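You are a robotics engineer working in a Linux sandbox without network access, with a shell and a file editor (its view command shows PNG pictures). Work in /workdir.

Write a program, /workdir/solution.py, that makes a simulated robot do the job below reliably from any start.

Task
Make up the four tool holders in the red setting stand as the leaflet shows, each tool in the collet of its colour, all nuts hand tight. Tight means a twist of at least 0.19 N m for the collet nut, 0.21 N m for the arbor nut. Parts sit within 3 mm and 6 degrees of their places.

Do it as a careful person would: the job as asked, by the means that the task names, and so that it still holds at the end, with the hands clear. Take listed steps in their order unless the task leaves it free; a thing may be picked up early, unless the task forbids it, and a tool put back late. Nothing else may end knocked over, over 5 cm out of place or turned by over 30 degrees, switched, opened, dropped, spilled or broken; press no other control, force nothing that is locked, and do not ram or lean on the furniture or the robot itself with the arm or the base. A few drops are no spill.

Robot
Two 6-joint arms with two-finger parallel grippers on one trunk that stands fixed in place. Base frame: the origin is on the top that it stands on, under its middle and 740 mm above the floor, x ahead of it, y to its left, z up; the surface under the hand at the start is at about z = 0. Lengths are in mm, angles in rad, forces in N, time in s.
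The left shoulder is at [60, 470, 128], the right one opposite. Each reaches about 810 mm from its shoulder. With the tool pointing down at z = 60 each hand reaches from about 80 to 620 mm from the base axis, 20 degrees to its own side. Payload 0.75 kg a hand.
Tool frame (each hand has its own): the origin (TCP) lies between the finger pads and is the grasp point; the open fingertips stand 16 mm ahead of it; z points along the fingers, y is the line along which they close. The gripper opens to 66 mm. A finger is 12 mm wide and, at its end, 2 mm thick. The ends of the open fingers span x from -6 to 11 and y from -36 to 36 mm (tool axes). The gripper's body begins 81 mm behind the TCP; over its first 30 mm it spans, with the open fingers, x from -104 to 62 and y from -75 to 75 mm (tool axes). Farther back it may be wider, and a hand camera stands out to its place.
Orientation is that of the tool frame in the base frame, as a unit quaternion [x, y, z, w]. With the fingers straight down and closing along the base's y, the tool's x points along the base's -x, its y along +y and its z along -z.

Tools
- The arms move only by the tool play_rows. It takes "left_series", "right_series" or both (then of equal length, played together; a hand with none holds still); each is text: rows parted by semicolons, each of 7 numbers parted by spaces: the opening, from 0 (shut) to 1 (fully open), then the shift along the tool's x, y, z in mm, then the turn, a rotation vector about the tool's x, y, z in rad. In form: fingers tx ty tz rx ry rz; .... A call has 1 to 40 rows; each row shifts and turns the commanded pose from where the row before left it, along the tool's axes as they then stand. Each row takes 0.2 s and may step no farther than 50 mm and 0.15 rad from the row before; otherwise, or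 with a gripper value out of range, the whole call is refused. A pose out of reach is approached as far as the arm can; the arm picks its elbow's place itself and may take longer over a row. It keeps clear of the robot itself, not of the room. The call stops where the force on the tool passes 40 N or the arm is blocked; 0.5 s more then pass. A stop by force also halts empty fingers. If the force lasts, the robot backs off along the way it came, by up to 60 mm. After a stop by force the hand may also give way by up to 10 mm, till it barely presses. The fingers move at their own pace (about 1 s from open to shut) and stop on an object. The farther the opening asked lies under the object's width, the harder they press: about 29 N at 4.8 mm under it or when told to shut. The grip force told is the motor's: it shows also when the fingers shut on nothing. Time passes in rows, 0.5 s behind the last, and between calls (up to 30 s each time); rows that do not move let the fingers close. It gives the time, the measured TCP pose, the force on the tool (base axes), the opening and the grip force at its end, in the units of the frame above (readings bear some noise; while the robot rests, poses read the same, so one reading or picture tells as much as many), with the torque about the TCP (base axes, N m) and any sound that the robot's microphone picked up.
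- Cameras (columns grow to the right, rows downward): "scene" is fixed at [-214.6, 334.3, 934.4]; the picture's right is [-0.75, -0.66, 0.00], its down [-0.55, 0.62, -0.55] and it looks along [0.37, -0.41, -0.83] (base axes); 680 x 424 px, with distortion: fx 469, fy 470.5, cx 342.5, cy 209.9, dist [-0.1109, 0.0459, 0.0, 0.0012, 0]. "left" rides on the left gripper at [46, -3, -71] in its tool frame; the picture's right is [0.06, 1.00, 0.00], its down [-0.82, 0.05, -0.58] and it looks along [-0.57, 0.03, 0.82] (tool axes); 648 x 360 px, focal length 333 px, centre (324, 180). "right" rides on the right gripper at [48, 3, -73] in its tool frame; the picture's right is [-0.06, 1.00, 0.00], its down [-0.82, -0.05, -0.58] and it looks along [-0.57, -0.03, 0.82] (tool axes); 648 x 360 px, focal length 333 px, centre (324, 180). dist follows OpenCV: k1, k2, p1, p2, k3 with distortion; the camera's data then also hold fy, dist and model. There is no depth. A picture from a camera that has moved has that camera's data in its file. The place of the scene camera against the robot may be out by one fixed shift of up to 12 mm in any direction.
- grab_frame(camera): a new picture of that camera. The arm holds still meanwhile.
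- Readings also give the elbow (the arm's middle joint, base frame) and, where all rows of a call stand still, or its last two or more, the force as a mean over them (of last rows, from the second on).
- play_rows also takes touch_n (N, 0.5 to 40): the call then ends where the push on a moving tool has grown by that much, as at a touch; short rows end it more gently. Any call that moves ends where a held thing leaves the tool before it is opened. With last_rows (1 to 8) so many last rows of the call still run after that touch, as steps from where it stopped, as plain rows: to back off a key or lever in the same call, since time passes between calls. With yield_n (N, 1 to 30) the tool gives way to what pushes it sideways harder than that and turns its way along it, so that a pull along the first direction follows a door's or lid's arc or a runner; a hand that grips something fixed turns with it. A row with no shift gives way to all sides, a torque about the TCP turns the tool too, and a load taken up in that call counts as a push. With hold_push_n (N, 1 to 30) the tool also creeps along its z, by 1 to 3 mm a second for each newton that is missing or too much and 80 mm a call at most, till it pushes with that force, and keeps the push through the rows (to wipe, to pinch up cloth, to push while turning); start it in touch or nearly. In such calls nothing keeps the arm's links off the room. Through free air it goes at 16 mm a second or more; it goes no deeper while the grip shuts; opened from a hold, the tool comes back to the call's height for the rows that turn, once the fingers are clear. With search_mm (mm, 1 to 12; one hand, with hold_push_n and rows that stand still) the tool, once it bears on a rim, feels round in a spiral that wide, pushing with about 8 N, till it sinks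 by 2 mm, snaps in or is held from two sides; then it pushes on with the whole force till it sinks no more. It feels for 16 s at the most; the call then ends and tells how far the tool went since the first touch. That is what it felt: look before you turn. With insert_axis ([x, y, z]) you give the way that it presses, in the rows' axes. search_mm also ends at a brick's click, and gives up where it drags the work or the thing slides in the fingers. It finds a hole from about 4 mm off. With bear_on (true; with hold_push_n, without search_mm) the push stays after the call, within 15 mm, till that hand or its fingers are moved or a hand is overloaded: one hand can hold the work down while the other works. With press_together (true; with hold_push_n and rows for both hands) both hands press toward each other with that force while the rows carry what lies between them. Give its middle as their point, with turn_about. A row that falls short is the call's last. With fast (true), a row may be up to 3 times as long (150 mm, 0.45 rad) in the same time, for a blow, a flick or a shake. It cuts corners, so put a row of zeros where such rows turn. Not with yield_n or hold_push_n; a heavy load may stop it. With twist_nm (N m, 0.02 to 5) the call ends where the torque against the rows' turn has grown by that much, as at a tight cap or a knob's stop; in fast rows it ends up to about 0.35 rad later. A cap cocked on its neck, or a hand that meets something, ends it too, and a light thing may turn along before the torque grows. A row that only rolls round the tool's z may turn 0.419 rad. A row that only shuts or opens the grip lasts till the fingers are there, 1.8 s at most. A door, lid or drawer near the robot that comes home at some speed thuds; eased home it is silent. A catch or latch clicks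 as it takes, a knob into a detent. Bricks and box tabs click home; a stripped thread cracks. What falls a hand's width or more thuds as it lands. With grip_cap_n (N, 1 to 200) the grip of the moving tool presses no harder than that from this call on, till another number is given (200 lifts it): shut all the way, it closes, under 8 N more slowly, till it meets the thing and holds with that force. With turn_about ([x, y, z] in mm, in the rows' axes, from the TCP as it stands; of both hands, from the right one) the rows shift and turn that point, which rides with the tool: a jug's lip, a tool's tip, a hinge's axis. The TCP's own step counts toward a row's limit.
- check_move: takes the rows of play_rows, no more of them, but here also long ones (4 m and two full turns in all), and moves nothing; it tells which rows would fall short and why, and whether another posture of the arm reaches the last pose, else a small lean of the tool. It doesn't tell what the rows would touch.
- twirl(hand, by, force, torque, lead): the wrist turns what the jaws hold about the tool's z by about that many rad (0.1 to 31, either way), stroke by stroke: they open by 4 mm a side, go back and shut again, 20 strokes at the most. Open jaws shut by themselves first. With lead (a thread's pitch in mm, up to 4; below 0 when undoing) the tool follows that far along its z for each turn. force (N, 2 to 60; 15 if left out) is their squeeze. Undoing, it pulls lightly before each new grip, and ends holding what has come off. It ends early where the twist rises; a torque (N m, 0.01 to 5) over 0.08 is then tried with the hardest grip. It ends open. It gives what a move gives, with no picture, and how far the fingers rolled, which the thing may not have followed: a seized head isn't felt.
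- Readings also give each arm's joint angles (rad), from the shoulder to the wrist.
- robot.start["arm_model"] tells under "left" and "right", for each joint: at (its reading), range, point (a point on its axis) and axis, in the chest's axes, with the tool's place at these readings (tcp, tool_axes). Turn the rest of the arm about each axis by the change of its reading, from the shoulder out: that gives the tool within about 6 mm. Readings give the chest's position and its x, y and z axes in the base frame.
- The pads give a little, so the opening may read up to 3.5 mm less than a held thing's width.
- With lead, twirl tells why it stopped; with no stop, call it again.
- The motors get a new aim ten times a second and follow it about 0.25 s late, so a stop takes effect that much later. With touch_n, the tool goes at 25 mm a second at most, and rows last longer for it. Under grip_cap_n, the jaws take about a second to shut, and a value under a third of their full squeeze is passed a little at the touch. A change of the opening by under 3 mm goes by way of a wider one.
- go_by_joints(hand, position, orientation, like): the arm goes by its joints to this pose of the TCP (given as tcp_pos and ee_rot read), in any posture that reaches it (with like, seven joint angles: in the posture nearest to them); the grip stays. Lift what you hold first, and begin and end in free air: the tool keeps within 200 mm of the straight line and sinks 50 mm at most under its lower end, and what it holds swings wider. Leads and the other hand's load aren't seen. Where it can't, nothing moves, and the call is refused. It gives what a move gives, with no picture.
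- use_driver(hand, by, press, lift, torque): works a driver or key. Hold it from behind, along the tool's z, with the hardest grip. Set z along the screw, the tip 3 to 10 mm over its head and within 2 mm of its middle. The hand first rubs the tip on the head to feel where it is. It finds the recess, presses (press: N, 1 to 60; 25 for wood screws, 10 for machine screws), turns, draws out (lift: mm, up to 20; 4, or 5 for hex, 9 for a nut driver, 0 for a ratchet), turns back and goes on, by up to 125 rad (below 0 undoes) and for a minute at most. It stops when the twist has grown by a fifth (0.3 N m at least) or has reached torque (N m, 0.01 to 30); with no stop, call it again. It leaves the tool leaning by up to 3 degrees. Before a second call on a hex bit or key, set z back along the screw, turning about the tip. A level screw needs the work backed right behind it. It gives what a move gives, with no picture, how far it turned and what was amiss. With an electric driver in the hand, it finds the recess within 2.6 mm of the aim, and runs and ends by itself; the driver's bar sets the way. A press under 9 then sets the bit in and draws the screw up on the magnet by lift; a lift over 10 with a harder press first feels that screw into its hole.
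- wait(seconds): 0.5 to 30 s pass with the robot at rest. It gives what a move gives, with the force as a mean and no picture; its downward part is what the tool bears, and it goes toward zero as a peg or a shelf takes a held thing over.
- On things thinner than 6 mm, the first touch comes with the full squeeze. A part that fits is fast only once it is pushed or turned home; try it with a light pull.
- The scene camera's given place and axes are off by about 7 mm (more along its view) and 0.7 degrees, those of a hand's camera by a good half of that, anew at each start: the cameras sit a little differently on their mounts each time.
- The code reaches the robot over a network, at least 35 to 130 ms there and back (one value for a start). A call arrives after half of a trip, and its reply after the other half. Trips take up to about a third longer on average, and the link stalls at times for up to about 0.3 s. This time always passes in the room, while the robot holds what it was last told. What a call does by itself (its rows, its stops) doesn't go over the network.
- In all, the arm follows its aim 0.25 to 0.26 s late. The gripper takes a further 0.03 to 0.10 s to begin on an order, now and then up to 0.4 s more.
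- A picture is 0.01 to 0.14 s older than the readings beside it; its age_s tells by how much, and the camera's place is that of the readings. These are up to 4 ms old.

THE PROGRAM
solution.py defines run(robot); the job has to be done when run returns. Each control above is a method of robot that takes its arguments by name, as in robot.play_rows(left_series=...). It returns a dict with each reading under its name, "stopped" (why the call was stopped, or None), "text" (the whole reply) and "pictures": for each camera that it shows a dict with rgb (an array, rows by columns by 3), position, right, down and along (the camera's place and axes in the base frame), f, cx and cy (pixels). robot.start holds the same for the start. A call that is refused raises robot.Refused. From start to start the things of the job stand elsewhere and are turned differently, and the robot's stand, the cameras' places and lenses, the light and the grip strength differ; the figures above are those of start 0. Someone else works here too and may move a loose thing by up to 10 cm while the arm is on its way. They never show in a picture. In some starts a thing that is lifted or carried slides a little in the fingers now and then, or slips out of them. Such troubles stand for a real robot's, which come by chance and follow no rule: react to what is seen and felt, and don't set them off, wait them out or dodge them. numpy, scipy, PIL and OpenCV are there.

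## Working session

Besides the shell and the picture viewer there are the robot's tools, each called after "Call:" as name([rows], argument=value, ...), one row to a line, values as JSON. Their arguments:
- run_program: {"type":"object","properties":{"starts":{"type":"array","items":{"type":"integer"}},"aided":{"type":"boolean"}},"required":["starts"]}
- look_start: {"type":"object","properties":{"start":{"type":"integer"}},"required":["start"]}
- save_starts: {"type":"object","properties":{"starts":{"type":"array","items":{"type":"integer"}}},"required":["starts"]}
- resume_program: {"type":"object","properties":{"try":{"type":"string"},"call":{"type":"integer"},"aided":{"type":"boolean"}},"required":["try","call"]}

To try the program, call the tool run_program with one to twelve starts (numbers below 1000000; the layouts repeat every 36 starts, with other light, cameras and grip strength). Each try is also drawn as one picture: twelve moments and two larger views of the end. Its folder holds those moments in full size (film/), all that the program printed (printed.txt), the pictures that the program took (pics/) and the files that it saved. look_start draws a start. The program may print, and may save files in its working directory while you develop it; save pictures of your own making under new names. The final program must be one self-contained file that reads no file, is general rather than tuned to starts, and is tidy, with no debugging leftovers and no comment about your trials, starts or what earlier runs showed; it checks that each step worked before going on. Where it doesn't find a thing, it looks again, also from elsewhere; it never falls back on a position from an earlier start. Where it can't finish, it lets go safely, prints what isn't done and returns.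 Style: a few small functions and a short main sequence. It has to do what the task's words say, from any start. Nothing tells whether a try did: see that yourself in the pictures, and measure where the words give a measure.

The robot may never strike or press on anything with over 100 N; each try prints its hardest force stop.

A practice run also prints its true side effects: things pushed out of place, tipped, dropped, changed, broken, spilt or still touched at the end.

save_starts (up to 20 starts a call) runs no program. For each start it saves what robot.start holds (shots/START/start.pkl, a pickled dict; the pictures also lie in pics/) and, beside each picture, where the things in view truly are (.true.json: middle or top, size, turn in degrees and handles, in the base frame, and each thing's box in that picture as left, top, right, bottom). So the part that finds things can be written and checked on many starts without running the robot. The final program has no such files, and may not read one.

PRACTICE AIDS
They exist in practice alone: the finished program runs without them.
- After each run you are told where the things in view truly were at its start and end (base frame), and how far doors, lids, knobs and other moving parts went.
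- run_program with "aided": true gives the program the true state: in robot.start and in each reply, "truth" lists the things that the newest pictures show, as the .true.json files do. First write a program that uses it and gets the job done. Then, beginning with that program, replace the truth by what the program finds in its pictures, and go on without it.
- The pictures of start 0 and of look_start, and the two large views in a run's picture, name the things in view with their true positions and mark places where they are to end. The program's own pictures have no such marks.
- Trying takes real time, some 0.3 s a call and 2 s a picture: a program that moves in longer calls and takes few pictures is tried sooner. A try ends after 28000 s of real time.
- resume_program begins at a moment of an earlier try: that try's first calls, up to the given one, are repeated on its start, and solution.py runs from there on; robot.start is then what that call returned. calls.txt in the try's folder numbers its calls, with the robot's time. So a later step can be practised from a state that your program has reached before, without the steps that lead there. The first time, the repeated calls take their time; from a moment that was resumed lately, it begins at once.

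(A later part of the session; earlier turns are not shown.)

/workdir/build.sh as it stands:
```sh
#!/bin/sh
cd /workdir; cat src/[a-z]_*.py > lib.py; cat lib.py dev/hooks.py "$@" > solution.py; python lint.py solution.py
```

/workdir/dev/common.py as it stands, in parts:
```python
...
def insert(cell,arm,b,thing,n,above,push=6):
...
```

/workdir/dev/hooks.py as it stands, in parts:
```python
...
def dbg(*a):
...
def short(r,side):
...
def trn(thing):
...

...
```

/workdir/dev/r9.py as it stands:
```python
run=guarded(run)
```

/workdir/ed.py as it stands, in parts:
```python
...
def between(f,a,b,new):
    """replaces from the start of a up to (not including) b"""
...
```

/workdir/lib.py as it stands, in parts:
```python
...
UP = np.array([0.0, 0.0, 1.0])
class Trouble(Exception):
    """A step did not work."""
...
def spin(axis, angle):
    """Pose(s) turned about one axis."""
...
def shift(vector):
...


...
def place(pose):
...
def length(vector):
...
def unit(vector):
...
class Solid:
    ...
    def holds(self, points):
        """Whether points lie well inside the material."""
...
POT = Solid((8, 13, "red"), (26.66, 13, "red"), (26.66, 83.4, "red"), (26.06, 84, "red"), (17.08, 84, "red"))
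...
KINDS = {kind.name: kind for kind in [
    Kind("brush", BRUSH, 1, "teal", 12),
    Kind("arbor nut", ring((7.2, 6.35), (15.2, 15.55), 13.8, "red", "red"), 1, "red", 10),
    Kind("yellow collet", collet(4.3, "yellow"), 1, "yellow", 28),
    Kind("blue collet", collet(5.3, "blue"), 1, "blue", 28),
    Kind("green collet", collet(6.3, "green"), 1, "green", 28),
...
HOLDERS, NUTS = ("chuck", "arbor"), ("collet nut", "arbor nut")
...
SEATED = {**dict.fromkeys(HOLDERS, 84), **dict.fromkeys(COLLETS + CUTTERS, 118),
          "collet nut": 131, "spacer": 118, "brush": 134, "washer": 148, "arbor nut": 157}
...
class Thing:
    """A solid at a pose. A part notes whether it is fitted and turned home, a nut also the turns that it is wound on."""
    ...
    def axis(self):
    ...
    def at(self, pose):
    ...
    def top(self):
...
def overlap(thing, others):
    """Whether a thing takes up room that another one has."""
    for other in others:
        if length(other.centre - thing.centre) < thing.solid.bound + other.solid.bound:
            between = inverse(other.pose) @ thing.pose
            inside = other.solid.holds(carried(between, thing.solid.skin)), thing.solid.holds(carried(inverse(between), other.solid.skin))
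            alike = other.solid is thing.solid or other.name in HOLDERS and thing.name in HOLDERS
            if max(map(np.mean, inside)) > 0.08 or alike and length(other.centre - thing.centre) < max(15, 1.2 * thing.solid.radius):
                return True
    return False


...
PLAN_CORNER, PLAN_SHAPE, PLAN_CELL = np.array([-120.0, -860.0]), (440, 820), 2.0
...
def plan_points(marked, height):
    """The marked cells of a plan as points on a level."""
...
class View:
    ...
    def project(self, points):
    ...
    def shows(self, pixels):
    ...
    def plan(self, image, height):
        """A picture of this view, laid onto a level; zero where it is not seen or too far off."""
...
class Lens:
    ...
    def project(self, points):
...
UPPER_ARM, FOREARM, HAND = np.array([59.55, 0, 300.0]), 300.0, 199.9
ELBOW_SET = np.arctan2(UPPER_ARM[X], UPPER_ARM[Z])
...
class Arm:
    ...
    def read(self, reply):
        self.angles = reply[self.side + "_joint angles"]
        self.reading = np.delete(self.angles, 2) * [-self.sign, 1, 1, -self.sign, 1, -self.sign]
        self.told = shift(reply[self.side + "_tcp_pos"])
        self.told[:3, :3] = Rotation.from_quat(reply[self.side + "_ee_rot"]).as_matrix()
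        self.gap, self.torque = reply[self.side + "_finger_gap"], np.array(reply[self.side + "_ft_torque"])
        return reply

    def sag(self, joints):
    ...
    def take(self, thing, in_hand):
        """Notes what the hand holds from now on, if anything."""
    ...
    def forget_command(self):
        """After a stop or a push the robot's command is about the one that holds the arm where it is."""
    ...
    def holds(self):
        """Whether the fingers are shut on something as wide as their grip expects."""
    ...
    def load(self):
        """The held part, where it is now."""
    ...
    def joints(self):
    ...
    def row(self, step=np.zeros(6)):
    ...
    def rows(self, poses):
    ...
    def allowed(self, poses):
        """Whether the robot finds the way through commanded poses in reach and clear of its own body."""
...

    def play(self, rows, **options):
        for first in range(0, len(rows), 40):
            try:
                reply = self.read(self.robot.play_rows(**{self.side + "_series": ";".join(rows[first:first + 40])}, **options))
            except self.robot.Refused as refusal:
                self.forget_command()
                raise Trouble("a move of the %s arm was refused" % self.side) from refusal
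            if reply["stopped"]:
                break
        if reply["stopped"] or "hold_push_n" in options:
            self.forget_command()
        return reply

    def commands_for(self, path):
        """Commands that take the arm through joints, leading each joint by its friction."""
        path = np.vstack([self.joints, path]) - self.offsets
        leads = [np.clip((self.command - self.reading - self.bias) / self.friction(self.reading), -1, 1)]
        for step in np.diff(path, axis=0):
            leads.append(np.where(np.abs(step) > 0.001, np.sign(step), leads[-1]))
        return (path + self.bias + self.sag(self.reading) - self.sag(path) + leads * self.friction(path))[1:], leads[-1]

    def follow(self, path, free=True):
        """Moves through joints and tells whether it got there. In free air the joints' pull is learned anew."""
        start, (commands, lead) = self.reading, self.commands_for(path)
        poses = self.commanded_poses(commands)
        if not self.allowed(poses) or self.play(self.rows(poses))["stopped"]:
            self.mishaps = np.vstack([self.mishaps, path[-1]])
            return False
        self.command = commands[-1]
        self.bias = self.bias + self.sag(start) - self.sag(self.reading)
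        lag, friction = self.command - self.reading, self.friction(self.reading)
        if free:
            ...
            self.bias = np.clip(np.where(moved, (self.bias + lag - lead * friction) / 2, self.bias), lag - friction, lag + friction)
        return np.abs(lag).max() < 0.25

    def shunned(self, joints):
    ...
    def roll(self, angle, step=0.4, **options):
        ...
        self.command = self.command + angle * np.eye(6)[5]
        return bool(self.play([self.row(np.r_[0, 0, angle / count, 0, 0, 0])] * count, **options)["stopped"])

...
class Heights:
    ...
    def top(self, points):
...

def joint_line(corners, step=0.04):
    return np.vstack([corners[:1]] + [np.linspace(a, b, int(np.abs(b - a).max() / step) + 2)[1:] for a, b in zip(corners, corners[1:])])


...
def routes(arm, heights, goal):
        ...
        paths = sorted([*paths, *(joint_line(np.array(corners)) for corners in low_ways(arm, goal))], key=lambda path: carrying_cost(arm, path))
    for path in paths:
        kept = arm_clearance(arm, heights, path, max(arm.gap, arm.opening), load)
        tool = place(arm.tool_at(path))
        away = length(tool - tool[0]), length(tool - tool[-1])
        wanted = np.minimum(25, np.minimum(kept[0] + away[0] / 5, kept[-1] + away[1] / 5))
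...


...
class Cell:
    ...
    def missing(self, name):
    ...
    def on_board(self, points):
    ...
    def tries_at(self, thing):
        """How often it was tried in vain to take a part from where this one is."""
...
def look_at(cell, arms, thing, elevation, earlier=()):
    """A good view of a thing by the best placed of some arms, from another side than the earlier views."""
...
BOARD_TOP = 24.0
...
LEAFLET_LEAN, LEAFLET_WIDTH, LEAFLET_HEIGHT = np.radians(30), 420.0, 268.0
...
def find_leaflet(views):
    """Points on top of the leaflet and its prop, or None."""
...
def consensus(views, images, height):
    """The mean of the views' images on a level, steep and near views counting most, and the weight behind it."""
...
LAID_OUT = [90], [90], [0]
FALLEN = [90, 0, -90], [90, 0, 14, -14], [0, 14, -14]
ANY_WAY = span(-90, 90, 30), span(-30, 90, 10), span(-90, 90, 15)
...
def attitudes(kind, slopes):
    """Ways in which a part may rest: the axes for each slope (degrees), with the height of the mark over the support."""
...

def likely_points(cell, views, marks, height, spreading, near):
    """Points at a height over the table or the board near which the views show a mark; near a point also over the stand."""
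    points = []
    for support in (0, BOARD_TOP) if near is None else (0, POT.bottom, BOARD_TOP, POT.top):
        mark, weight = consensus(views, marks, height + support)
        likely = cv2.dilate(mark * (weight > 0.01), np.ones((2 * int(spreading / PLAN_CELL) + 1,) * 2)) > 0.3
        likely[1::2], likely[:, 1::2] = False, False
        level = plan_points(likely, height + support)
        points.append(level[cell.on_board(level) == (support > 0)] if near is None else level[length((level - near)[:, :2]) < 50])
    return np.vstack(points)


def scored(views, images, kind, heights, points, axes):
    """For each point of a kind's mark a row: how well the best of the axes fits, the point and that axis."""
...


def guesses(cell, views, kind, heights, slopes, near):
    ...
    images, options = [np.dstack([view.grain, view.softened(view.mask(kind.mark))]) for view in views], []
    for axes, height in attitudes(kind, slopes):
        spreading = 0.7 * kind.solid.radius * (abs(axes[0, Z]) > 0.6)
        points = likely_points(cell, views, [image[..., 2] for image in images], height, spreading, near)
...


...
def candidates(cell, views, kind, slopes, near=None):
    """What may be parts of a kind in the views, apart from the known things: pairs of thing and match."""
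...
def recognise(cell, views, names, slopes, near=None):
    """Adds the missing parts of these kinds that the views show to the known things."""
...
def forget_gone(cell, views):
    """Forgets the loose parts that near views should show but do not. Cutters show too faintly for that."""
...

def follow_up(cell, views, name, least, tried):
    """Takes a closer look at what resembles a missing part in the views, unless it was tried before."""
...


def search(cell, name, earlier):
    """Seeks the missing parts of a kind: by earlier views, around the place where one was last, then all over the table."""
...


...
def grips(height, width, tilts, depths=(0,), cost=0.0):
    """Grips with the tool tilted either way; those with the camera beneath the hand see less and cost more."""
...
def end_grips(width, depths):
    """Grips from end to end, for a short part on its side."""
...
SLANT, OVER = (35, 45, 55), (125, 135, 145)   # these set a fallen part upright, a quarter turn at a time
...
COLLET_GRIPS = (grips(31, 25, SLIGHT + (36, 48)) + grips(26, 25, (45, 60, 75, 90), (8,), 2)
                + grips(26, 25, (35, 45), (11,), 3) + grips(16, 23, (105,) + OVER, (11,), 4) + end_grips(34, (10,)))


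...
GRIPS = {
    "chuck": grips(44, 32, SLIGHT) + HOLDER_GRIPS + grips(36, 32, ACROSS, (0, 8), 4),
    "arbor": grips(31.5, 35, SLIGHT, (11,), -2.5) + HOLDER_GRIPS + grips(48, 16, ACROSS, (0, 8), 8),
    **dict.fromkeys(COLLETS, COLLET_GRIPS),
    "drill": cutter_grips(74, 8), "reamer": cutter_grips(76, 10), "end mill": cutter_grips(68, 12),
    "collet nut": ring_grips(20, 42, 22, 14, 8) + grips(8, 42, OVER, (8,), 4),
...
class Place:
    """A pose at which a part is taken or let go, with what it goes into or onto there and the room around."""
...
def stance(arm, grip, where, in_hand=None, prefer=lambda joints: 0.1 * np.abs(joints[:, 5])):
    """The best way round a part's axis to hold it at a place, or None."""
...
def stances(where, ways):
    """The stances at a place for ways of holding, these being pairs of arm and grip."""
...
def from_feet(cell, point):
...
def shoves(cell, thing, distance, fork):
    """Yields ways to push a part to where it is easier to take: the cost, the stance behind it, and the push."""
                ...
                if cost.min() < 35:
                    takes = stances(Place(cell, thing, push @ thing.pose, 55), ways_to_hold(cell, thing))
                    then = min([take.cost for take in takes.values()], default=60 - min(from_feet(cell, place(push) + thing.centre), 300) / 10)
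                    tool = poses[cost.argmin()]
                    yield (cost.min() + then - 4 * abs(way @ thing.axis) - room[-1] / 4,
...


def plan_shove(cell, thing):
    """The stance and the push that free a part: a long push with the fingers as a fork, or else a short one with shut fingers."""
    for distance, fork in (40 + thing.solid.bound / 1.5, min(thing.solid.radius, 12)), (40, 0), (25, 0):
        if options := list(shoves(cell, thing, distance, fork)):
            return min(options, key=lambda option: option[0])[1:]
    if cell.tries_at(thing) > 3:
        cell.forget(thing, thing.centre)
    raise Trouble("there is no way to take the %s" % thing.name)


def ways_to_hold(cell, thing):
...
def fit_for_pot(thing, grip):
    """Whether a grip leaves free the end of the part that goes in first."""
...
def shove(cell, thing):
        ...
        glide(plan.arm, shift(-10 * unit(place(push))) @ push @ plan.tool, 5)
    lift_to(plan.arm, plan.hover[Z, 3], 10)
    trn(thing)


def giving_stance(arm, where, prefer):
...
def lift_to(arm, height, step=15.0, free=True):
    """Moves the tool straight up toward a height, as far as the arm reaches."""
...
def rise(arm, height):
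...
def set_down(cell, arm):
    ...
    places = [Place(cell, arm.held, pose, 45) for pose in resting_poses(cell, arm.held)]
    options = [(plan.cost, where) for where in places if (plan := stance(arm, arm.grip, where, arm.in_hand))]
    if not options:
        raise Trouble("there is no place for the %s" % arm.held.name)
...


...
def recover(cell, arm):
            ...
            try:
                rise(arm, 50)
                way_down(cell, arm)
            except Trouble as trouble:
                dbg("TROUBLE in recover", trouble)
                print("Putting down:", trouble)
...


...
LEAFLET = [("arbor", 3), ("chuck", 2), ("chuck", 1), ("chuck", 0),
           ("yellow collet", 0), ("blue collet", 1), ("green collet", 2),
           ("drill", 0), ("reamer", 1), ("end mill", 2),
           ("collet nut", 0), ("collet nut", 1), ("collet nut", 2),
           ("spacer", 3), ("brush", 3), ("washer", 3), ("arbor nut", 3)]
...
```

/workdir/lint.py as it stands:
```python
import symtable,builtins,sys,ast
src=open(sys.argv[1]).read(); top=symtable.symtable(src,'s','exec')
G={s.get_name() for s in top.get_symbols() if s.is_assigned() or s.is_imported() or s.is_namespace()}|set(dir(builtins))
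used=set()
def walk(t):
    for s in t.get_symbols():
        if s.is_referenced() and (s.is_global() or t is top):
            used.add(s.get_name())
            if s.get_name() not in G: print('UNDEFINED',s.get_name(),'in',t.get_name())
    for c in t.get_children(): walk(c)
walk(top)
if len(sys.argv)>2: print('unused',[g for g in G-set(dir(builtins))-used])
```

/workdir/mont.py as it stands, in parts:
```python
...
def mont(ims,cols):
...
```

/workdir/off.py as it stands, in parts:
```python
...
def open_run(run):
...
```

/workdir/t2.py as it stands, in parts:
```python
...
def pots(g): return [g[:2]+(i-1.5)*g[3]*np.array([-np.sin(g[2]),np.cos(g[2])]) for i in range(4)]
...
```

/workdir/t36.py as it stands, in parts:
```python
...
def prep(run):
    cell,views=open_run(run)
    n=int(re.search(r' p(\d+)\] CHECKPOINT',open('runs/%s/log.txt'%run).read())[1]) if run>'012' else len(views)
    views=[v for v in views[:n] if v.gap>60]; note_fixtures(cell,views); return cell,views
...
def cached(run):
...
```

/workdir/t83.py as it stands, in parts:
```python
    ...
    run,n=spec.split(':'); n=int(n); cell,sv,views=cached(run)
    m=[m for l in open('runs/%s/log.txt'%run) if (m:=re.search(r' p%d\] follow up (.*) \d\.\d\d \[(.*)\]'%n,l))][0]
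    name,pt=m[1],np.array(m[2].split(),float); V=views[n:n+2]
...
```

```bash
cd /workdir && cat > tmp/e86.py <<'EOF'
import sys; sys.path.insert(0,'.'); from ed import *
# A
sub('e','''def joint_line(corners''','''def wrist_radius(joints):
    """How far the wrist is from the waist's axis. Close to it, the robot no longer follows rows faithfully."""
    return length(UPPER_ARM) * np.sin(joints[:, 1] + ELBOW_SET) + FOREARM * np.sin(joints[:, 1] + joints[:, 2])


def joint_line(corners''')
sub('e','''    for path in paths:
        kept =''','''    for path in paths:
        if wrist_radius(path).min() < min(100, *wrist_radius(path[[0, -1]])) - 3:
            continue
        kept =''')
# B
between('d','    def play(self, rows','    def commands_for','''    def play(self, rows, **options):
        """Plays rows and tells whether they were stopped or fell short."""
        for first in range(0, len(rows), 40):
            try:
                reply = self.read(self.robot.play_rows(**{self.side + "_series": ";".join(rows[first:first + 40])}, **options))
            except self.robot.Refused as refusal:
                self.forget_command()
                raise Trouble("a move of the %s arm was refused" % self.side) from refusal
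            if reply["stopped"] or "out of reach" in reply["text"]:
                self.forget_command()
                return True
        if "hold_push_n" in options:
            self.forget_command()
        return False

''')
sub('d','''        if not self.allowed(poses) or self.play(self.rows(poses))["stopped"]:
            self.mishaps = np.vstack([self.mishaps, path[-1]])
            return False
        self.command = commands[-1]
''','''        if not self.allowed(poses) or self.play(self.rows(poses)):
            self.mishaps = np.vstack([self.mishaps, path[-1]])
            return False
        self.command = commands[-1]
        if np.abs(self.command - self.reading).max() > 0.25:
            self.forget_command()
            return False
''')
sub('d','''        return np.abs(lag).max() < 0.25
''','''        return True
''')
sub('d','''return bool(self.play([self.row(np.r_[0, 0, angle / count, 0, 0, 0])] * count, **options)["stopped"])''','''return self.play([self.row(np.r_[0, 0, angle / count, 0, 0, 0])] * count, **options)''')
sub('d','''        self.gap, self.torque = reply[self.side + "_finger_gap"], np.array(reply[self.side + "_ft_torque"])
        return reply
''','''        self.gap, self.torque = reply[self.side + "_finger_gap"], np.array(reply[self.side + "_ft_torque"])
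        return reply
''')
# D
sub('j','''    options = [(plan.cost, where) for where in places if (plan := stance(arm, arm.grip, where, arm.in_hand))]
''','''    places = [where for where in places if fit_for_pot(arm.held, arm.grip) or not where.column]
    options = [(plan.cost, where) for where in places if (plan := stance(arm, arm.grip, where, arm.in_hand))]
''')
sub('j','''                rise(arm, 50)
                way_down(cell, arm)
''','''                rise(arm, 50)
                if arm.holds():
                    way_down(cell, arm)
''')
# E
between('h','def likely_points','def scored','''def likely_points(cell, views, marks, height, spreading, near):
    """Points near which the views show a mark, at a height over the table, a plate or the board; near a point also over the pots."""
    points = []
    for support in (0, POT.bottom, BOARD_TOP) + (() if near is None else (POT.top,)):
        mark, weight = consensus(views, marks, height + support)
        likely = cv2.dilate(mark * (weight > 0.01), np.ones((2 * int(spreading / PLAN_CELL) + 1,) * 2)) > 0.3
        likely[1::2], likely[:, 1::2] = False, False
        level = plan_points(likely, height + support)
        points.append(level[cell.ground(level) == support] if near is None else level[length((level - near)[:, :2]) < 50])
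    return np.vstack(points)


''')
EOF
python tmp/e86.py; grep -n "on_board\|cell.support\|\.support(" src/*.py
```

```text
src/f_cell.py:47:    def on_board(self, points):
src/f_cell.py:53:        return BOARD_TOP * self.on_board(point[None])[0]
src/i_plan.py:62:        self.heights = cell.heights([thing, *self.column], floor=1 + cell.support(there.centre))
src/i_plan.py:222:    support, offset = cell.support(thing.centre), thing.centre[:2] - TABLE_MIDDLE
src/j_work.py:10:    seen.pose = shift(max(0, cell.support(seen.centre) - 0.5 - seen.underside()) * (not in_socket) * UP) @ seen.pose
```

```bash
cd /workdir && cat > tmp/e87.py <<'EOF'
import sys; sys.path.insert(0,'.'); from ed import *
between('h','def likely_points','def scored','''def likely_points(cell, views, marks, height, spreading, supports, near):
    """Points at a height over each of the supports near which the views show a mark; if a point is given, only those around it."""
    points, heights = [], cell.heights()
    for support in supports:
        mark, weight = consensus(views, marks, height + support)
        likely = cv2.dilate(mark * (weight > 0.01), np.ones((2 * int(spreading / PLAN_CELL) + 1,) * 2)) > 0.3
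        likely[1::2], likely[:, 1::2] = False, False
        level = plan_points(likely, height + support)
        supported = (cell.on_board(level) == (support == BOARD_TOP)) & (heights.top(level) > support - 5)
        points.append(level[supported if near is None else length((level - near)[:, :2]) < 50])
    return np.vstack(points)


''')
sub('h','''    for axes, height in attitudes(kind, slopes):
''','''    supports = (0, BOARD_TOP, POT.bottom, POT.top)[:2 if slopes is LAID_OUT else 3 if near is None else 4]
    for axes, height in attitudes(kind, slopes):
''')
sub('h','height, spreading, near)\n        options','height, spreading, supports, near)\n        options')
between('h','def follow_up','def search','''def look_closely(cell, thing):
    """Seeks a missing part from two sides where it is expected."""
    with suppress(Trouble):
        close = [look_at(cell, cell.arms, thing, 0.8)]
        close.append(look_at(cell, cell.arms, thing, 1.0, close))
        forget_gone(cell, close)
        recognise(cell, close, HOLDERS if thing.name in HOLDERS else [thing.name], ANY_WAY, thing.mark)


def follow_up(cell, views, name, least, tried):
    """Takes a closer look at what resembles a missing part in the views, unless it was tried before."""
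    forget_gone(cell, views[-3:])
    for thing, match in candidates(cell, views, KINDS[name], FALLEN)[:4]:
        if cell.missing(name) and match >= least and all(length((thing.mark - point)[:2]) > 30 for point in tried):
            dbg("follow up", name, "%.2f" % match, thing.mark)
            tried.append(thing.mark)
            look_closely(cell, thing)


''')
sub('j','''    lift_to(plan.arm, plan.hover[Z, 3], 10)
    trn(thing)
''','''    lift_to(plan.arm, plan.hover[Z, 3], 10)
    trn(thing)
    look_closely(cell, thing.at(push @ thing.pose))
''')
EOF
python tmp/e87.py; cat src/[a-z]_*.py > lib.py
cat > t103.py <<'EOF'
from t36 import *
run='032_start68'; cell,sv,views=cached(run); so=KINDS['yellow collet'].solid
done=[Thing(n,KINDS[n].solid,cell.pots[p].pose@shift(SEATED[n]*UP)) for n,p in LEAFLET[:4]]
for d in done: d.fitted=True
mid=(cell.pots[2].pose+cell.pots[3].pose)/2
old=list(lib.GRIPS['yellow collet'])
extra=grips(30, 25, (45,55,65), (11,), 5)+grips(7, 20.5, (115,125,135), (11,), 7)
for label,G in (('old',old),('new',old+extra)):
  lib.GRIPS['yellow collet']=G
  for sgn in (1,-1):
    out=[]
    for dx in (-30,-22,-15,-8,0,8,15,22,30):
        pose=cell.pots[2].pose.copy(); pose[:3,3]=mid[:3,3]; pose[2,3]=0
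        t=Thing('yellow collet',so,pose@shift([dx,0,13+11.5])@spin(Y,sgn*(np.pi/2-0.1))@shift(-so.middle*UP)); cell.things=done+[t]
        tk=stances(Place(cell,t,t.pose,55),ways_to_hold(cell,t))
        b=min(tk.values(),key=lambda s:s.cost,default=None)
        out.append('%d:%s'%(dx,b and '%.0f(h%d t%d o%d)'%(b.cost,b.grip.height,round(np.degrees(b.grip.tilt)),b.opening)))
    print(label,sgn,*out)
EOF
python t103.py
```

```text
old 1 -30:14(h16 t125 o39) -22:20(h16 t135 o30) -15:None -8:None 0:None 8:None 15:17(h26 t-35 o32) 22:11(h26 t-45 o41) 30:11(h26 t-45 o41)
old -1 -30:11(h26 t-45 o41) -22:11(h26 t-45 o41) -15:16(h26 t-35 o32) -8:None 0:None 8:None 15:None 22:19(h16 t-125 o30) 30:14(h16 t125 o39)
new 1 -30:14(h16 t125 o39) -22:18(h7 t-125 o27) -15:19(h7 t-135 o27) -8:None 0:None 8:None 15:15(h30 t-45 o32) 22:11(h26 t-45 o41) 30:11(h26 t-45 o41)
new -1 -30:11(h26 t-45 o41) -22:11(h26 t-45 o41) -15:15(h30 t-45 o32) -8:None 0:None 8:None 15:22(h7 t-125 o27) 22:17(h7 t-125 o36) 30:14(h16 t125 o39)
```

```bash
cd /workdir && cat > tmp/e88.py <<'EOF'
import sys; sys.path.insert(0,'.'); from ed import *
sub('i','''                + grips(26, 25, (35, 45), (11,), 3) + grips(16, 23, (105,) + OVER, (11,), 4) + end_grips(34, (10,)))''',
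'''                + grips(26, 25, (35, 45), (11,), 3) + grips(16, 23, (105,) + OVER, (11,), 4) + end_grips(34, (10,))
                + grips(7, 20.5, (125, 135), (11,), 10))''')
sub('i','''                    takes = stances(Place(cell, thing, push @ thing.pose, 55), ways_to_hold(cell, thing))
                    then = min([take.cost for take in takes.values()], default=60 - min(from_feet(cell, place(push) + thing.centre), 300) / 10)
''','''                    pushed = thing.at(shift((distance - 8) * way) @ thing.pose)
                    takes = stances(Place(cell, thing, pushed.pose, 55), ways_to_hold(cell, thing))
                    then = min([take.cost for take in takes.values()], default=130 - min(from_feet(cell, pushed.centre), 300) / 10 - distance / 4)
''')
between('i','def plan_shove','    if cell.tries_at(thing) > 3','''def plan_shove(cell, thing):
    """The stance and the push that free a part: a long push with the fingers as a fork, or else a shorter one with shut fingers."""
    options = []
    for distance, fork in (40 + thing.solid.bound / 1.5, min(thing.solid.radius, 12)), (50, 0), (38, 0), (25, 0):
        if not any(cost < 65 for cost, _, _ in options):
            options += shoves(cell, thing, distance, fork)
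    if options:
        return min(options, key=lambda option: option[0])[1:]
''')
EOF
python tmp/e88.py; cat src/[a-z]_*.py > lib.py
cat > t104.py <<'EOF'
from t36 import *
run='032_start68'; cell,sv,views=cached(run); so=KINDS['yellow collet'].solid
done=[Thing(n,KINDS[n].solid,cell.pots[p].pose@shift(SEATED[n]*UP)) for n,p in LEAFLET[:4]]
for d in done: d.fitted=True
mid=(cell.pots[2].pose+cell.pots[3].pose)/2
for sgn in (1,-1):
    for dx in (-15,-10,0,10,15):
        pose=cell.pots[2].pose.copy(); pose[:3,3]=mid[:3,3]; pose[2,3]=0
        t=Thing('yellow collet',so,pose@shift([dx,0,13+11.5])@spin(Y,sgn*(np.pi/2-0.1))@shift(-so.middle*UP)); cell.things=done+[t]
        t0=time.time()
        try:
            plan,push=plan_shove(cell,t)
            p=t.at(shift(-8*unit(place(push)))@push@t.pose)
            tk=stances(Place(cell,t,p.pose,55),ways_to_hold(cell,t))
            print(sgn,dx,plan.arm.side,'cost %.0f'%plan.cost,place(push).round(0),'fork',plan.opening,'then',min([s.cost for s in tk.values()],default=None),'%.1fs'%(time.time()-t0))
        except Trouble as e: print(sgn,dx,e)
EOF
python t104.py; cat t93.py; python t93.py
```

```text
1 -15 right cost 14 [38.  1.  0.] fork 0 then 16.631063978160523 3.2s
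1 -10 right cost 16 [38. -1.  0.] fork 0 then 12.630665554725244 2.5s
1 0 right cost 11 [25. -0.  0.] fork 0 then 15.881114564259512 3.7s
1 10 right cost 18 [23. -9.  0.] fork 0 then 11.963189508091496 4.1s
1 15 left cost 27 [25. -4.  0.] fork 0 then 11.43658893071136 4.0s
-1 -15 right cost 14 [38.  0.  0.] fork 0 then 24.992873316532958 2.8s
-1 -10 left cost 12 [38. -5.  0.] fork 0 then 21.99692543391083 2.9s
-1 0 left cost 11 [-25.   0.   0.] fork 0 then 14.94277574762833 3.8s
-1 10 left cost 31 [24. -6.  0.] fork 0 then 19.136116853522974 3.6s
-1 15 left cost 29 [24. -7.  0.] fork 0 then 13.635875175797977 4.4s
from t36 import *
run='030_start47'; cell,sv,views=cached(run); so=COLLET_NUT
done=[Thing(n,KINDS[n].solid,cell.pots[p].pose@shift(SEATED[n]*UP)) for n,p in LEAFLET[:12]]
for d in done: d.fitted=True
for p,ax in (([283.69,130.82,25.66],[0.67,-0.72,0.18]),([282.08,132.58,27.12],[0.7,-0.71,0.12]),([281.44,132.15,22.84],[0.67,-0.72,0.17])):
    t=Thing('collet nut',so,pointing(np.array(p,float),unit(np.array(ax)))); cell.things=done+[t]
    t0=time.time()
    for d,f in ((56,12),(40,0),(25,0)):
      for c,s,push in sorted(shoves(cell,t,d,f),key=lambda e:e[0])[:2]: print(d,f,'   %.1f %.1f'%(c,s.cost),s.arm.side,place(push),place(s.tool),s.tool[:3,Z])
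    print('%.1fs'%(time.time()-t0))
40 0    90.4 3.8 left [ 38.39 -11.24   0.  ] [247.09 131.93  27.11] [ 0.84  0.   -0.54]
25 0    94.0 3.8 left [23.25 -9.19  0.  ] [249.06 134.27  27.11] [ 0.84  0.   -0.54]
25 0    104.0 13.8 right [23.25 -9.19  0.  ] [253.   124.75  45.39] [ 0.6   0.6  -0.54]
3.1s
56 12    92.6 10.2 left [ 51.88 -21.09   0.  ] [249.22 135.89  46.01] [ 0.84  0.   -0.54]
40 0    91.0 4.8 left [ 35.84 -17.76   0.  ] [250.99 137.41  28.1 ] [ 0.84  0.   -0.54]
25 0    32.6 14.8 left [-10.2  -22.82   0.  ] [277.84 153.21  46.01] [ 0.84  0.   -0.54]
25 0    95.0 5.0 left [ 22.82 -10.2    0.  ] [253.42 136.51  31.69] [ 0.64  0.   -0.76]
4.2s
1.8s
```

```bash
cd /workdir && grep -n "wrist_radius\|look_closely\|cost < 65\|supports" src/*.py | cut -c1-170; ./build.sh dev/r9.py
```

```text
src/e_room.py:88:def wrist_radius(joints):
src/e_room.py:164:        if wrist_radius(path).min() < min(100, *wrist_radius(path[[0, -1]])) - 3:
src/h_parts.py:49:def likely_points(cell, views, marks, height, spreading, supports, near):
src/h_parts.py:50:    """Points at a height over each of the supports near which the views show a mark; if a point is given, only those around it."""
src/h_parts.py:52:    for support in supports:
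src/h_parts.py:79:    supports = (0, BOARD_TOP, POT.bottom, POT.top)[:2 if slopes is LAID_OUT else 3 if near is None else 4]
src/h_parts.py:82:        points = likely_points(cell, views, [image[..., 2] for image in images], height, spreading, supports, near)
src/h_parts.py:242:def look_closely(cell, thing):
src/h_parts.py:258:            look_closely(cell, thing)
src/i_plan.py:253:        if not any(cost < 65 for cost, _, _ in options):
src/j_work.py:181:    look_closely(cell, thing.at(push @ thing.pose))
UNDEFINED self in top
UNDEFINED self in top
UNDEFINED points in top
```

```bash
cd /workdir && ls shots | tr '\n' ' '; echo; ls shots/1 shots/1/pics 2>/dev/null; ls runs | tr '\n' ' '; echo; python - <<'EOF'
import json,glob
f=sorted(glob.glob('shots/1/pics/*scene*.true.json'))[0]
d=json.load(open(f)); 
for t in (d if isinstance(d,list) else d.get('things',d)): print({k:v for k,v in t.items() if k not in('box',)})
EOF
cat rect.py off.py
```

```text
0 1 10 11 12 13 14 15 16 17 18 19 2 20 21 22 23 24 25 26 27 28 29 3 30 31 32 33 34 35 4 5 6 7 8 9 
shots/1:
pics
start.pkl

shots/1/pics:
000_left.json
000_left.png
000_left.true.json
000_right.json
000_right.png
000_right.true.json
000_scene.json
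000_scene.png
000_scene.true.json
002_start1 004_start0 005_start0 006_start0 007_start0 007_start12 008_start0 009_start0 009_start1 009_start2 009_start3 010_start0 010_start12 010_start4 011_start0 011_start1 011_start10 011_start11 011_start2 011_start3 011_start4 011_start5 011_start6 011_start7 011_start8 011_start9 012_start2 012_start8 013_start2 014_start2 015_start0 015_start8 016_start0 017_start0 017_start1 017_start11 017_start8 018_start0 018_start1 018_start11 018_start8 019_start1 019_start11 019_start8 020_start0 020_start5 020_start8 021_start0 021_start1 021_start11 021_start3 021_start8 021_start9 022_start0 022_start3 023_start13 023_start14 023_start15 023_start16 023_start17 023_start9 024_start1 025_start18 025_start19 025_start20 025_start21 025_start22 025_start23 025_start24 025_start25 025_start26 025_start27 025_start28 025_start29 026_start18 026_start19 026_start9 027_start20 027_start21 027_start22 027_start23 027_start24 027_start25 027_start26 027_start27 027_start28 027_start29 028_start21 028_start25 028_start28 028_start29 028_start30 028_start31 028_start32 028_start33 028_start34 028_start35 029_start28 029_start30 029_start31 029_start36 029_start37 029_start38 029_start39 029_start40 029_start41 029_start42 030_start40 030_start43 030_start44 030_start45 030_start46 030_start47 030_start48 030_start61 030_start64 030_start67 031_start49 031_start50 031_start51 031_start52 031_start53 031_start54 031_start55 031_start56 031_start57 031_start58 032_start59 032_start60 032_start62 032_start63 032_start65 032_start66 032_start68 032_start69 032_start70 032_start71 
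{'name': 'collet chuck', 'centre': [354.0, 326.0, 22.0], 'size': [43.0, 45.0, 126.0], 'yaw': 114.0, 'tilt': 90, 'foot_top_z': [0.0, 43.0]}
{'name': 'yellow collet', 'centre': [165.0, -159.0, 17.0], 'size': [25.0, 25.0, 34.0], 'yaw': -92.0, 'tilt': 0, 'foot_top_z': [0.0, 34.0]}
{'name': 'drill', 'centre': [435.0, -464.0, 56.0], 'size': [8.0, 8.0, 95.0], 'yaw': -90.0, 'tilt': 0, 'foot_top_z': [8.0, 103.0]}
{'name': 'collet chuck', 'centre': [216.0, 7.0, 22.0], 'size': [43.0, 45.0, 126.0], 'yaw': -85.0, 'tilt': 90, 'foot_top_z': [0.0, 43.0]}
{'name': 'blue collet', 'centre': [511.0, -454.0, 17.0], 'size': [25.0, 25.0, 34.0], 'yaw': 13.0, 'tilt': 0, 'foot_top_z': [0.0, 34.0]}
{'name': 'reamer', 'centre': [435.0, -320.0, 58.0], 'size': [10.0, 10.0, 100.0], 'yaw': -90.0, 'tilt': 0, 'foot_top_z': [8.0, 108.0]}
{'name': 'collet chuck', 'centre': [403.0, 3.0, 20.0], 'size': [43.0, 45.0, 126.0], 'yaw': 42.0, 'tilt': 76, 'foot_top_z': [-26.0, 66.0]}
{'name': 'green collet', 'centre': [392.0, -564.0, 17.0], 'size': [25.0, 25.0, 34.0], 'yaw': -131.0, 'tilt': 0, 'foot_top_z': [0.0, 34.0]}
{'name': 'end mill', 'centre': [435.0, -392.0, 50.0], 'size': [12.0, 12.0, 83.0], 'yaw': -90.0, 'tilt': 0, 'foot_top_z': [8.0, 91.0]}
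{'name': 'brush arbor', 'centre': [77.0, 214.0, 22.0], 'size': [43.0, 45.0, 154.0], 'yaw': 165.0, 'tilt': 90, 'foot_top_z': [0.0, 43.0]}
{'name': 'spacer sleeve', 'centre': [232.0, -292.0, 32.0], 'size': [30.0, 30.0, 16.0], 'yaw': -90.0, 'tilt': 0, 'foot_top_z': [24.0, 40.0]}
{'name': 'deburring brush', 'centre': [242.0, -355.0, 31.0], 'size': [56.0, 56.0, 14.0], 'yaw': 163.0, 'tilt': 0, 'foot_top_z': [24.0, 38.0]}
{'name': 'brush washer', 'centre': [232.0, -435.0, 29.0], 'size': [36.0, 36.0, 9.0], 'yaw': -90.0, 'tilt': 0, 'foot_top_z': [24.0, 33.0]}
{'name': 'collet nut', 'centre': [369.0, -310.0, 35.0], 'size': [43.0, 43.0, 22.0], 'yaw': 139.0, 'tilt': 0, 'foot_top_z': [24.0, 46.0]}
{'name': 'collet nut', 'centre': [315.0, -392.0, 35.0], 'size': [43.0, 43.0, 22.0], 'yaw': -90.0, 'tilt': 0, 'foot_top_z': [24.0, 46.0]}
{'name': 'collet nut', 'centre': [294.0, -484.0, 35.0], 'size': [43.0, 43.0, 22.0], 'yaw': 151.0, 'tilt': 0, 'foot_top_z': [24.0, 46.0]}
import sys; sys.path.insert(0,'dev')
from v0 import *
from mont import mont
cal=pickle.load(open('tmp/cal_007_start0.pkl','rb'))
def cam(l):
    K,X0,X,dq=cal[l['side']]; q,_=K.ik(campose(l['pic'])@inv(X0),l['q']); return K.fk(q+dq)@X
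def rect(l,c,a,ur,vr,s=8,plane=None,gam=0.8):
    C=cam(l); c=np.array(c,float); a=np.array(a,float); a/=np.linalg.norm(a)
    b=np.cross(a,C[:3,3]-c) if plane is None else np.array(plane,float); b/=np.linalg.norm(b)
    u,v=np.meshgrid(np.arange(ur[0],ur[1],1/s),np.arange(vr[0],vr[1],1/s))
    uv=proj(C,c+u[...,None]*a+v[...,None]*b).astype(np.float32)
    im=cv2.remap(l['pic']['rgb'],uv[...,0],uv[...,1],cv2.INTER_CUBIC)[...,::-1]; im=(255*(im/255)**gam).astype(np.uint8).copy()
    for x in range(-200,200,5):
        X=int((x-ur[0])*s); Y=int((x-vr[0])*s)
        if x%10==0: cv2.putText(im,str(x),(X+2,20),0,0.4,(255,0,255),1); cv2.putText(im,str(x),(8,Y-2),0,0.4,(255,0,255),1)
        for y in range(-200,200,5): cv2.circle(im,(X,int((y-vr[0])*s)),1 if x%10 or y%10 else 2,(255,0,255),-1)
    d=C[:3,3]-c; print('view angle from axis %.0f dist %.0f'%(np.degrees(np.arccos(d@a/np.linalg.norm(d))),np.linalg.norm(d)))
    return im
if __name__=='__main__':
    L=pickle.load(open('runs/006_start0/log.pkl','rb'))
    y=np.radians(-111+90)
    ims=[rect(L[19],[167,158,22],[0,1,0],(-70,70),(-30,30),7),rect(L[20],[185,236,22],[np.cos(np.radians(129)),np.sin(np.radians(129)),0],(-70,70),(-30,30),7),
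         rect(L[22],[373,217,23],[np.cos(y),np.sin(y),0],(-80,80),(-30,30),6),rect(L[21],[373,217,23],[np.cos(y),np.sin(y),0],(-80,80),(-30,30),6)]
    cv2.imwrite('tmp/a.png',mont(ims,2))
import pickle,glob,re,os,time
from lib import *
from mont import load,mont
from truths import truth
np.set_printoptions(suppress=True,precision=2,linewidth=200)
def open_run(run):
    s=int(run.split('start')[1]); d='runs/'+run
    class R: start=load(s%36)
    cell=Cell(R); err,st,sg,greys=pickle.load(open(d+'/cal.pkl','rb')); views=[]; cell.set_stand(st)
    arms={a.side:a for a in cell.arms}
    P=[pickle.load(open(f,'rb')) for f in sorted(glob.glob(d+'/v/*.pkl'))]
    for p in P: a=arms[p['side']]; a.built_mount,a.built_shoulder=p['built_mount'],p['shoulder']
    for a,e,g in zip(cell.arms,err,greys): a.set_errors(e); a.lens.grey=g
    cell.sightings=[(arms[x[0]],)+tuple(x[1:]) for x in sg]
    for i,p in enumerate(P):
        v=View(arms[p['side']],cv2.imread(d+'/v/%03d.png'%i)[...,::-1].copy(),p['reading'],p['gap']); v.n=i; v.info=p; views.append(v)
    return cell,views
NM={'collet chuck':'chuck','brush arbor':'arbor','spacer sleeve':'spacer','deburring brush':'brush','brush washer':'washer'}
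def true_thing(t):
    so=KINDS[NM.get(t['name'],t['name'])].solid; a,b=np.radians([t['yaw'],t['tilt']]); ax=np.array([np.cos(a)*np.sin(b),np.sin(a)*np.sin(b),np.cos(b)])
    return Thing(NM.get(t['name'],t['name']),so,pointing(np.array(t['centre'])-so.middle*ax,ax))
def true_things(s): return [true_thing(t) for t in truth(s) if NM.get(t['name'],t['name']) in KINDS]
def draw(view,things,others=(),im=None,col=(0,255,0)):
    im=view.rgb[...,::-1].copy() if im is None else im
    for t in things:
        p,_,_=visible_edges(view,[t],[o for o in others if o is not t])
        for u in view.project(p): im[int(round(u[1])),int(round(u[0]))]=col
    return im
def crop(view,im,thing,size=200,R=None):
    c=view.project(thing.centre); r=(R or thing.solid.bound*1.25)*332.6/length(thing.centre-view.eye); k=size/2/r
    return cv2.warpAffine(im,np.array([[k,0,size/2-k*c[0]],[0,k,size/2-k*c[1]]]),(size,size),flags=cv2.INTER_CUBIC)
```

```bash
cd /workdir && cat > t105.py <<'EOF'
from off import *
import lib,sys
lib.dbg=lambda *a:None
runs={}
for d in sorted(glob.glob('runs/0[23]*_start*')):
    if os.path.exists(d+'/cal.pkl') and os.path.exists(d+'/v/030.pkl'): runs[int(d.split('start')[1])%36]=d[5:]
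def one(run):
    cell,views=open_run(run)
    m=re.search(r' p(\d+)\] CHECKPOINT',open('runs/%s/log.txt'%run).read()); sv=[v for v in views[:int(m[1])] if v.gap>60]
    L=find_leaflet(sv)
    lo=L[L[:,2]<=6.01]; c=lo.mean(0); u=np.linalg.svd(lo-c)[2][0]; u*=-np.sign(u[1]); n=np.cross(UP,u); c=c+n*( (lo-c)@n).min()+n*4; c[2]=0
    up=np.sin(LEAFLET_LEAN)*n+np.cos(LEAFLET_LEAN)*UP
    a,b=np.meshgrid(np.arange(-240,240,0.75),np.arange(310,0,-0.75)); P=c+a[...,None]*u+b[...,None]*up
    out=np.zeros(a.shape+(3,)); W=np.zeros(a.shape); nor=np.cross(u,up)
    for v in sv:
        px=v.project(P); ok=v.shows(px.reshape(-1,2)).reshape(a.shape); d=v.eye-P
        w=ok*(np.abs(unit(d)@nor)/length(d)**2)
        im=cv2.remap(v.rgb,px[...,0].astype(np.float32),px[...,1].astype(np.float32),cv2.INTER_LINEAR)
        better=w>W; out[better]=im[better]; W=np.maximum(W,w)
    return out[...,::-1].astype(np.uint8)
os.makedirs('tmp/leaf',exist_ok=True)
for s in sorted(runs)[int(sys.argv[1])::2]:
    try: cv2.imwrite('tmp/leaf/%02d.png'%s,one(runs[s]))
    except Exception as e: print(s,runs[s],repr(e))
print(sorted(set(range(36))-set(runs)))
EOF
(timeout 500 python t105.py 0 & timeout 500 python t105.py 1; wait); ls tmp/leaf | wc -l
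python - <<'EOF'
import cv2,glob,numpy as np
from mont import mont
F=sorted(glob.glob('tmp/leaf/*.png'))
for k in range(3):
    ims=[]
    for f in F[12*k:12*k+12]:
        im=cv2.resize(cv2.imread(f),None,fx=0.8,fy=0.8,interpolation=cv2.INTER_AREA); cv2.putText(im,f[-6:-4],(5,20),0,0.7,(255,0,255),2); ims.append(im)
    if ims: cv2.imwrite('tmp/leaf_%d.png'%k,mont(ims,3))
EOF
```

```text
[]
[]
36
```

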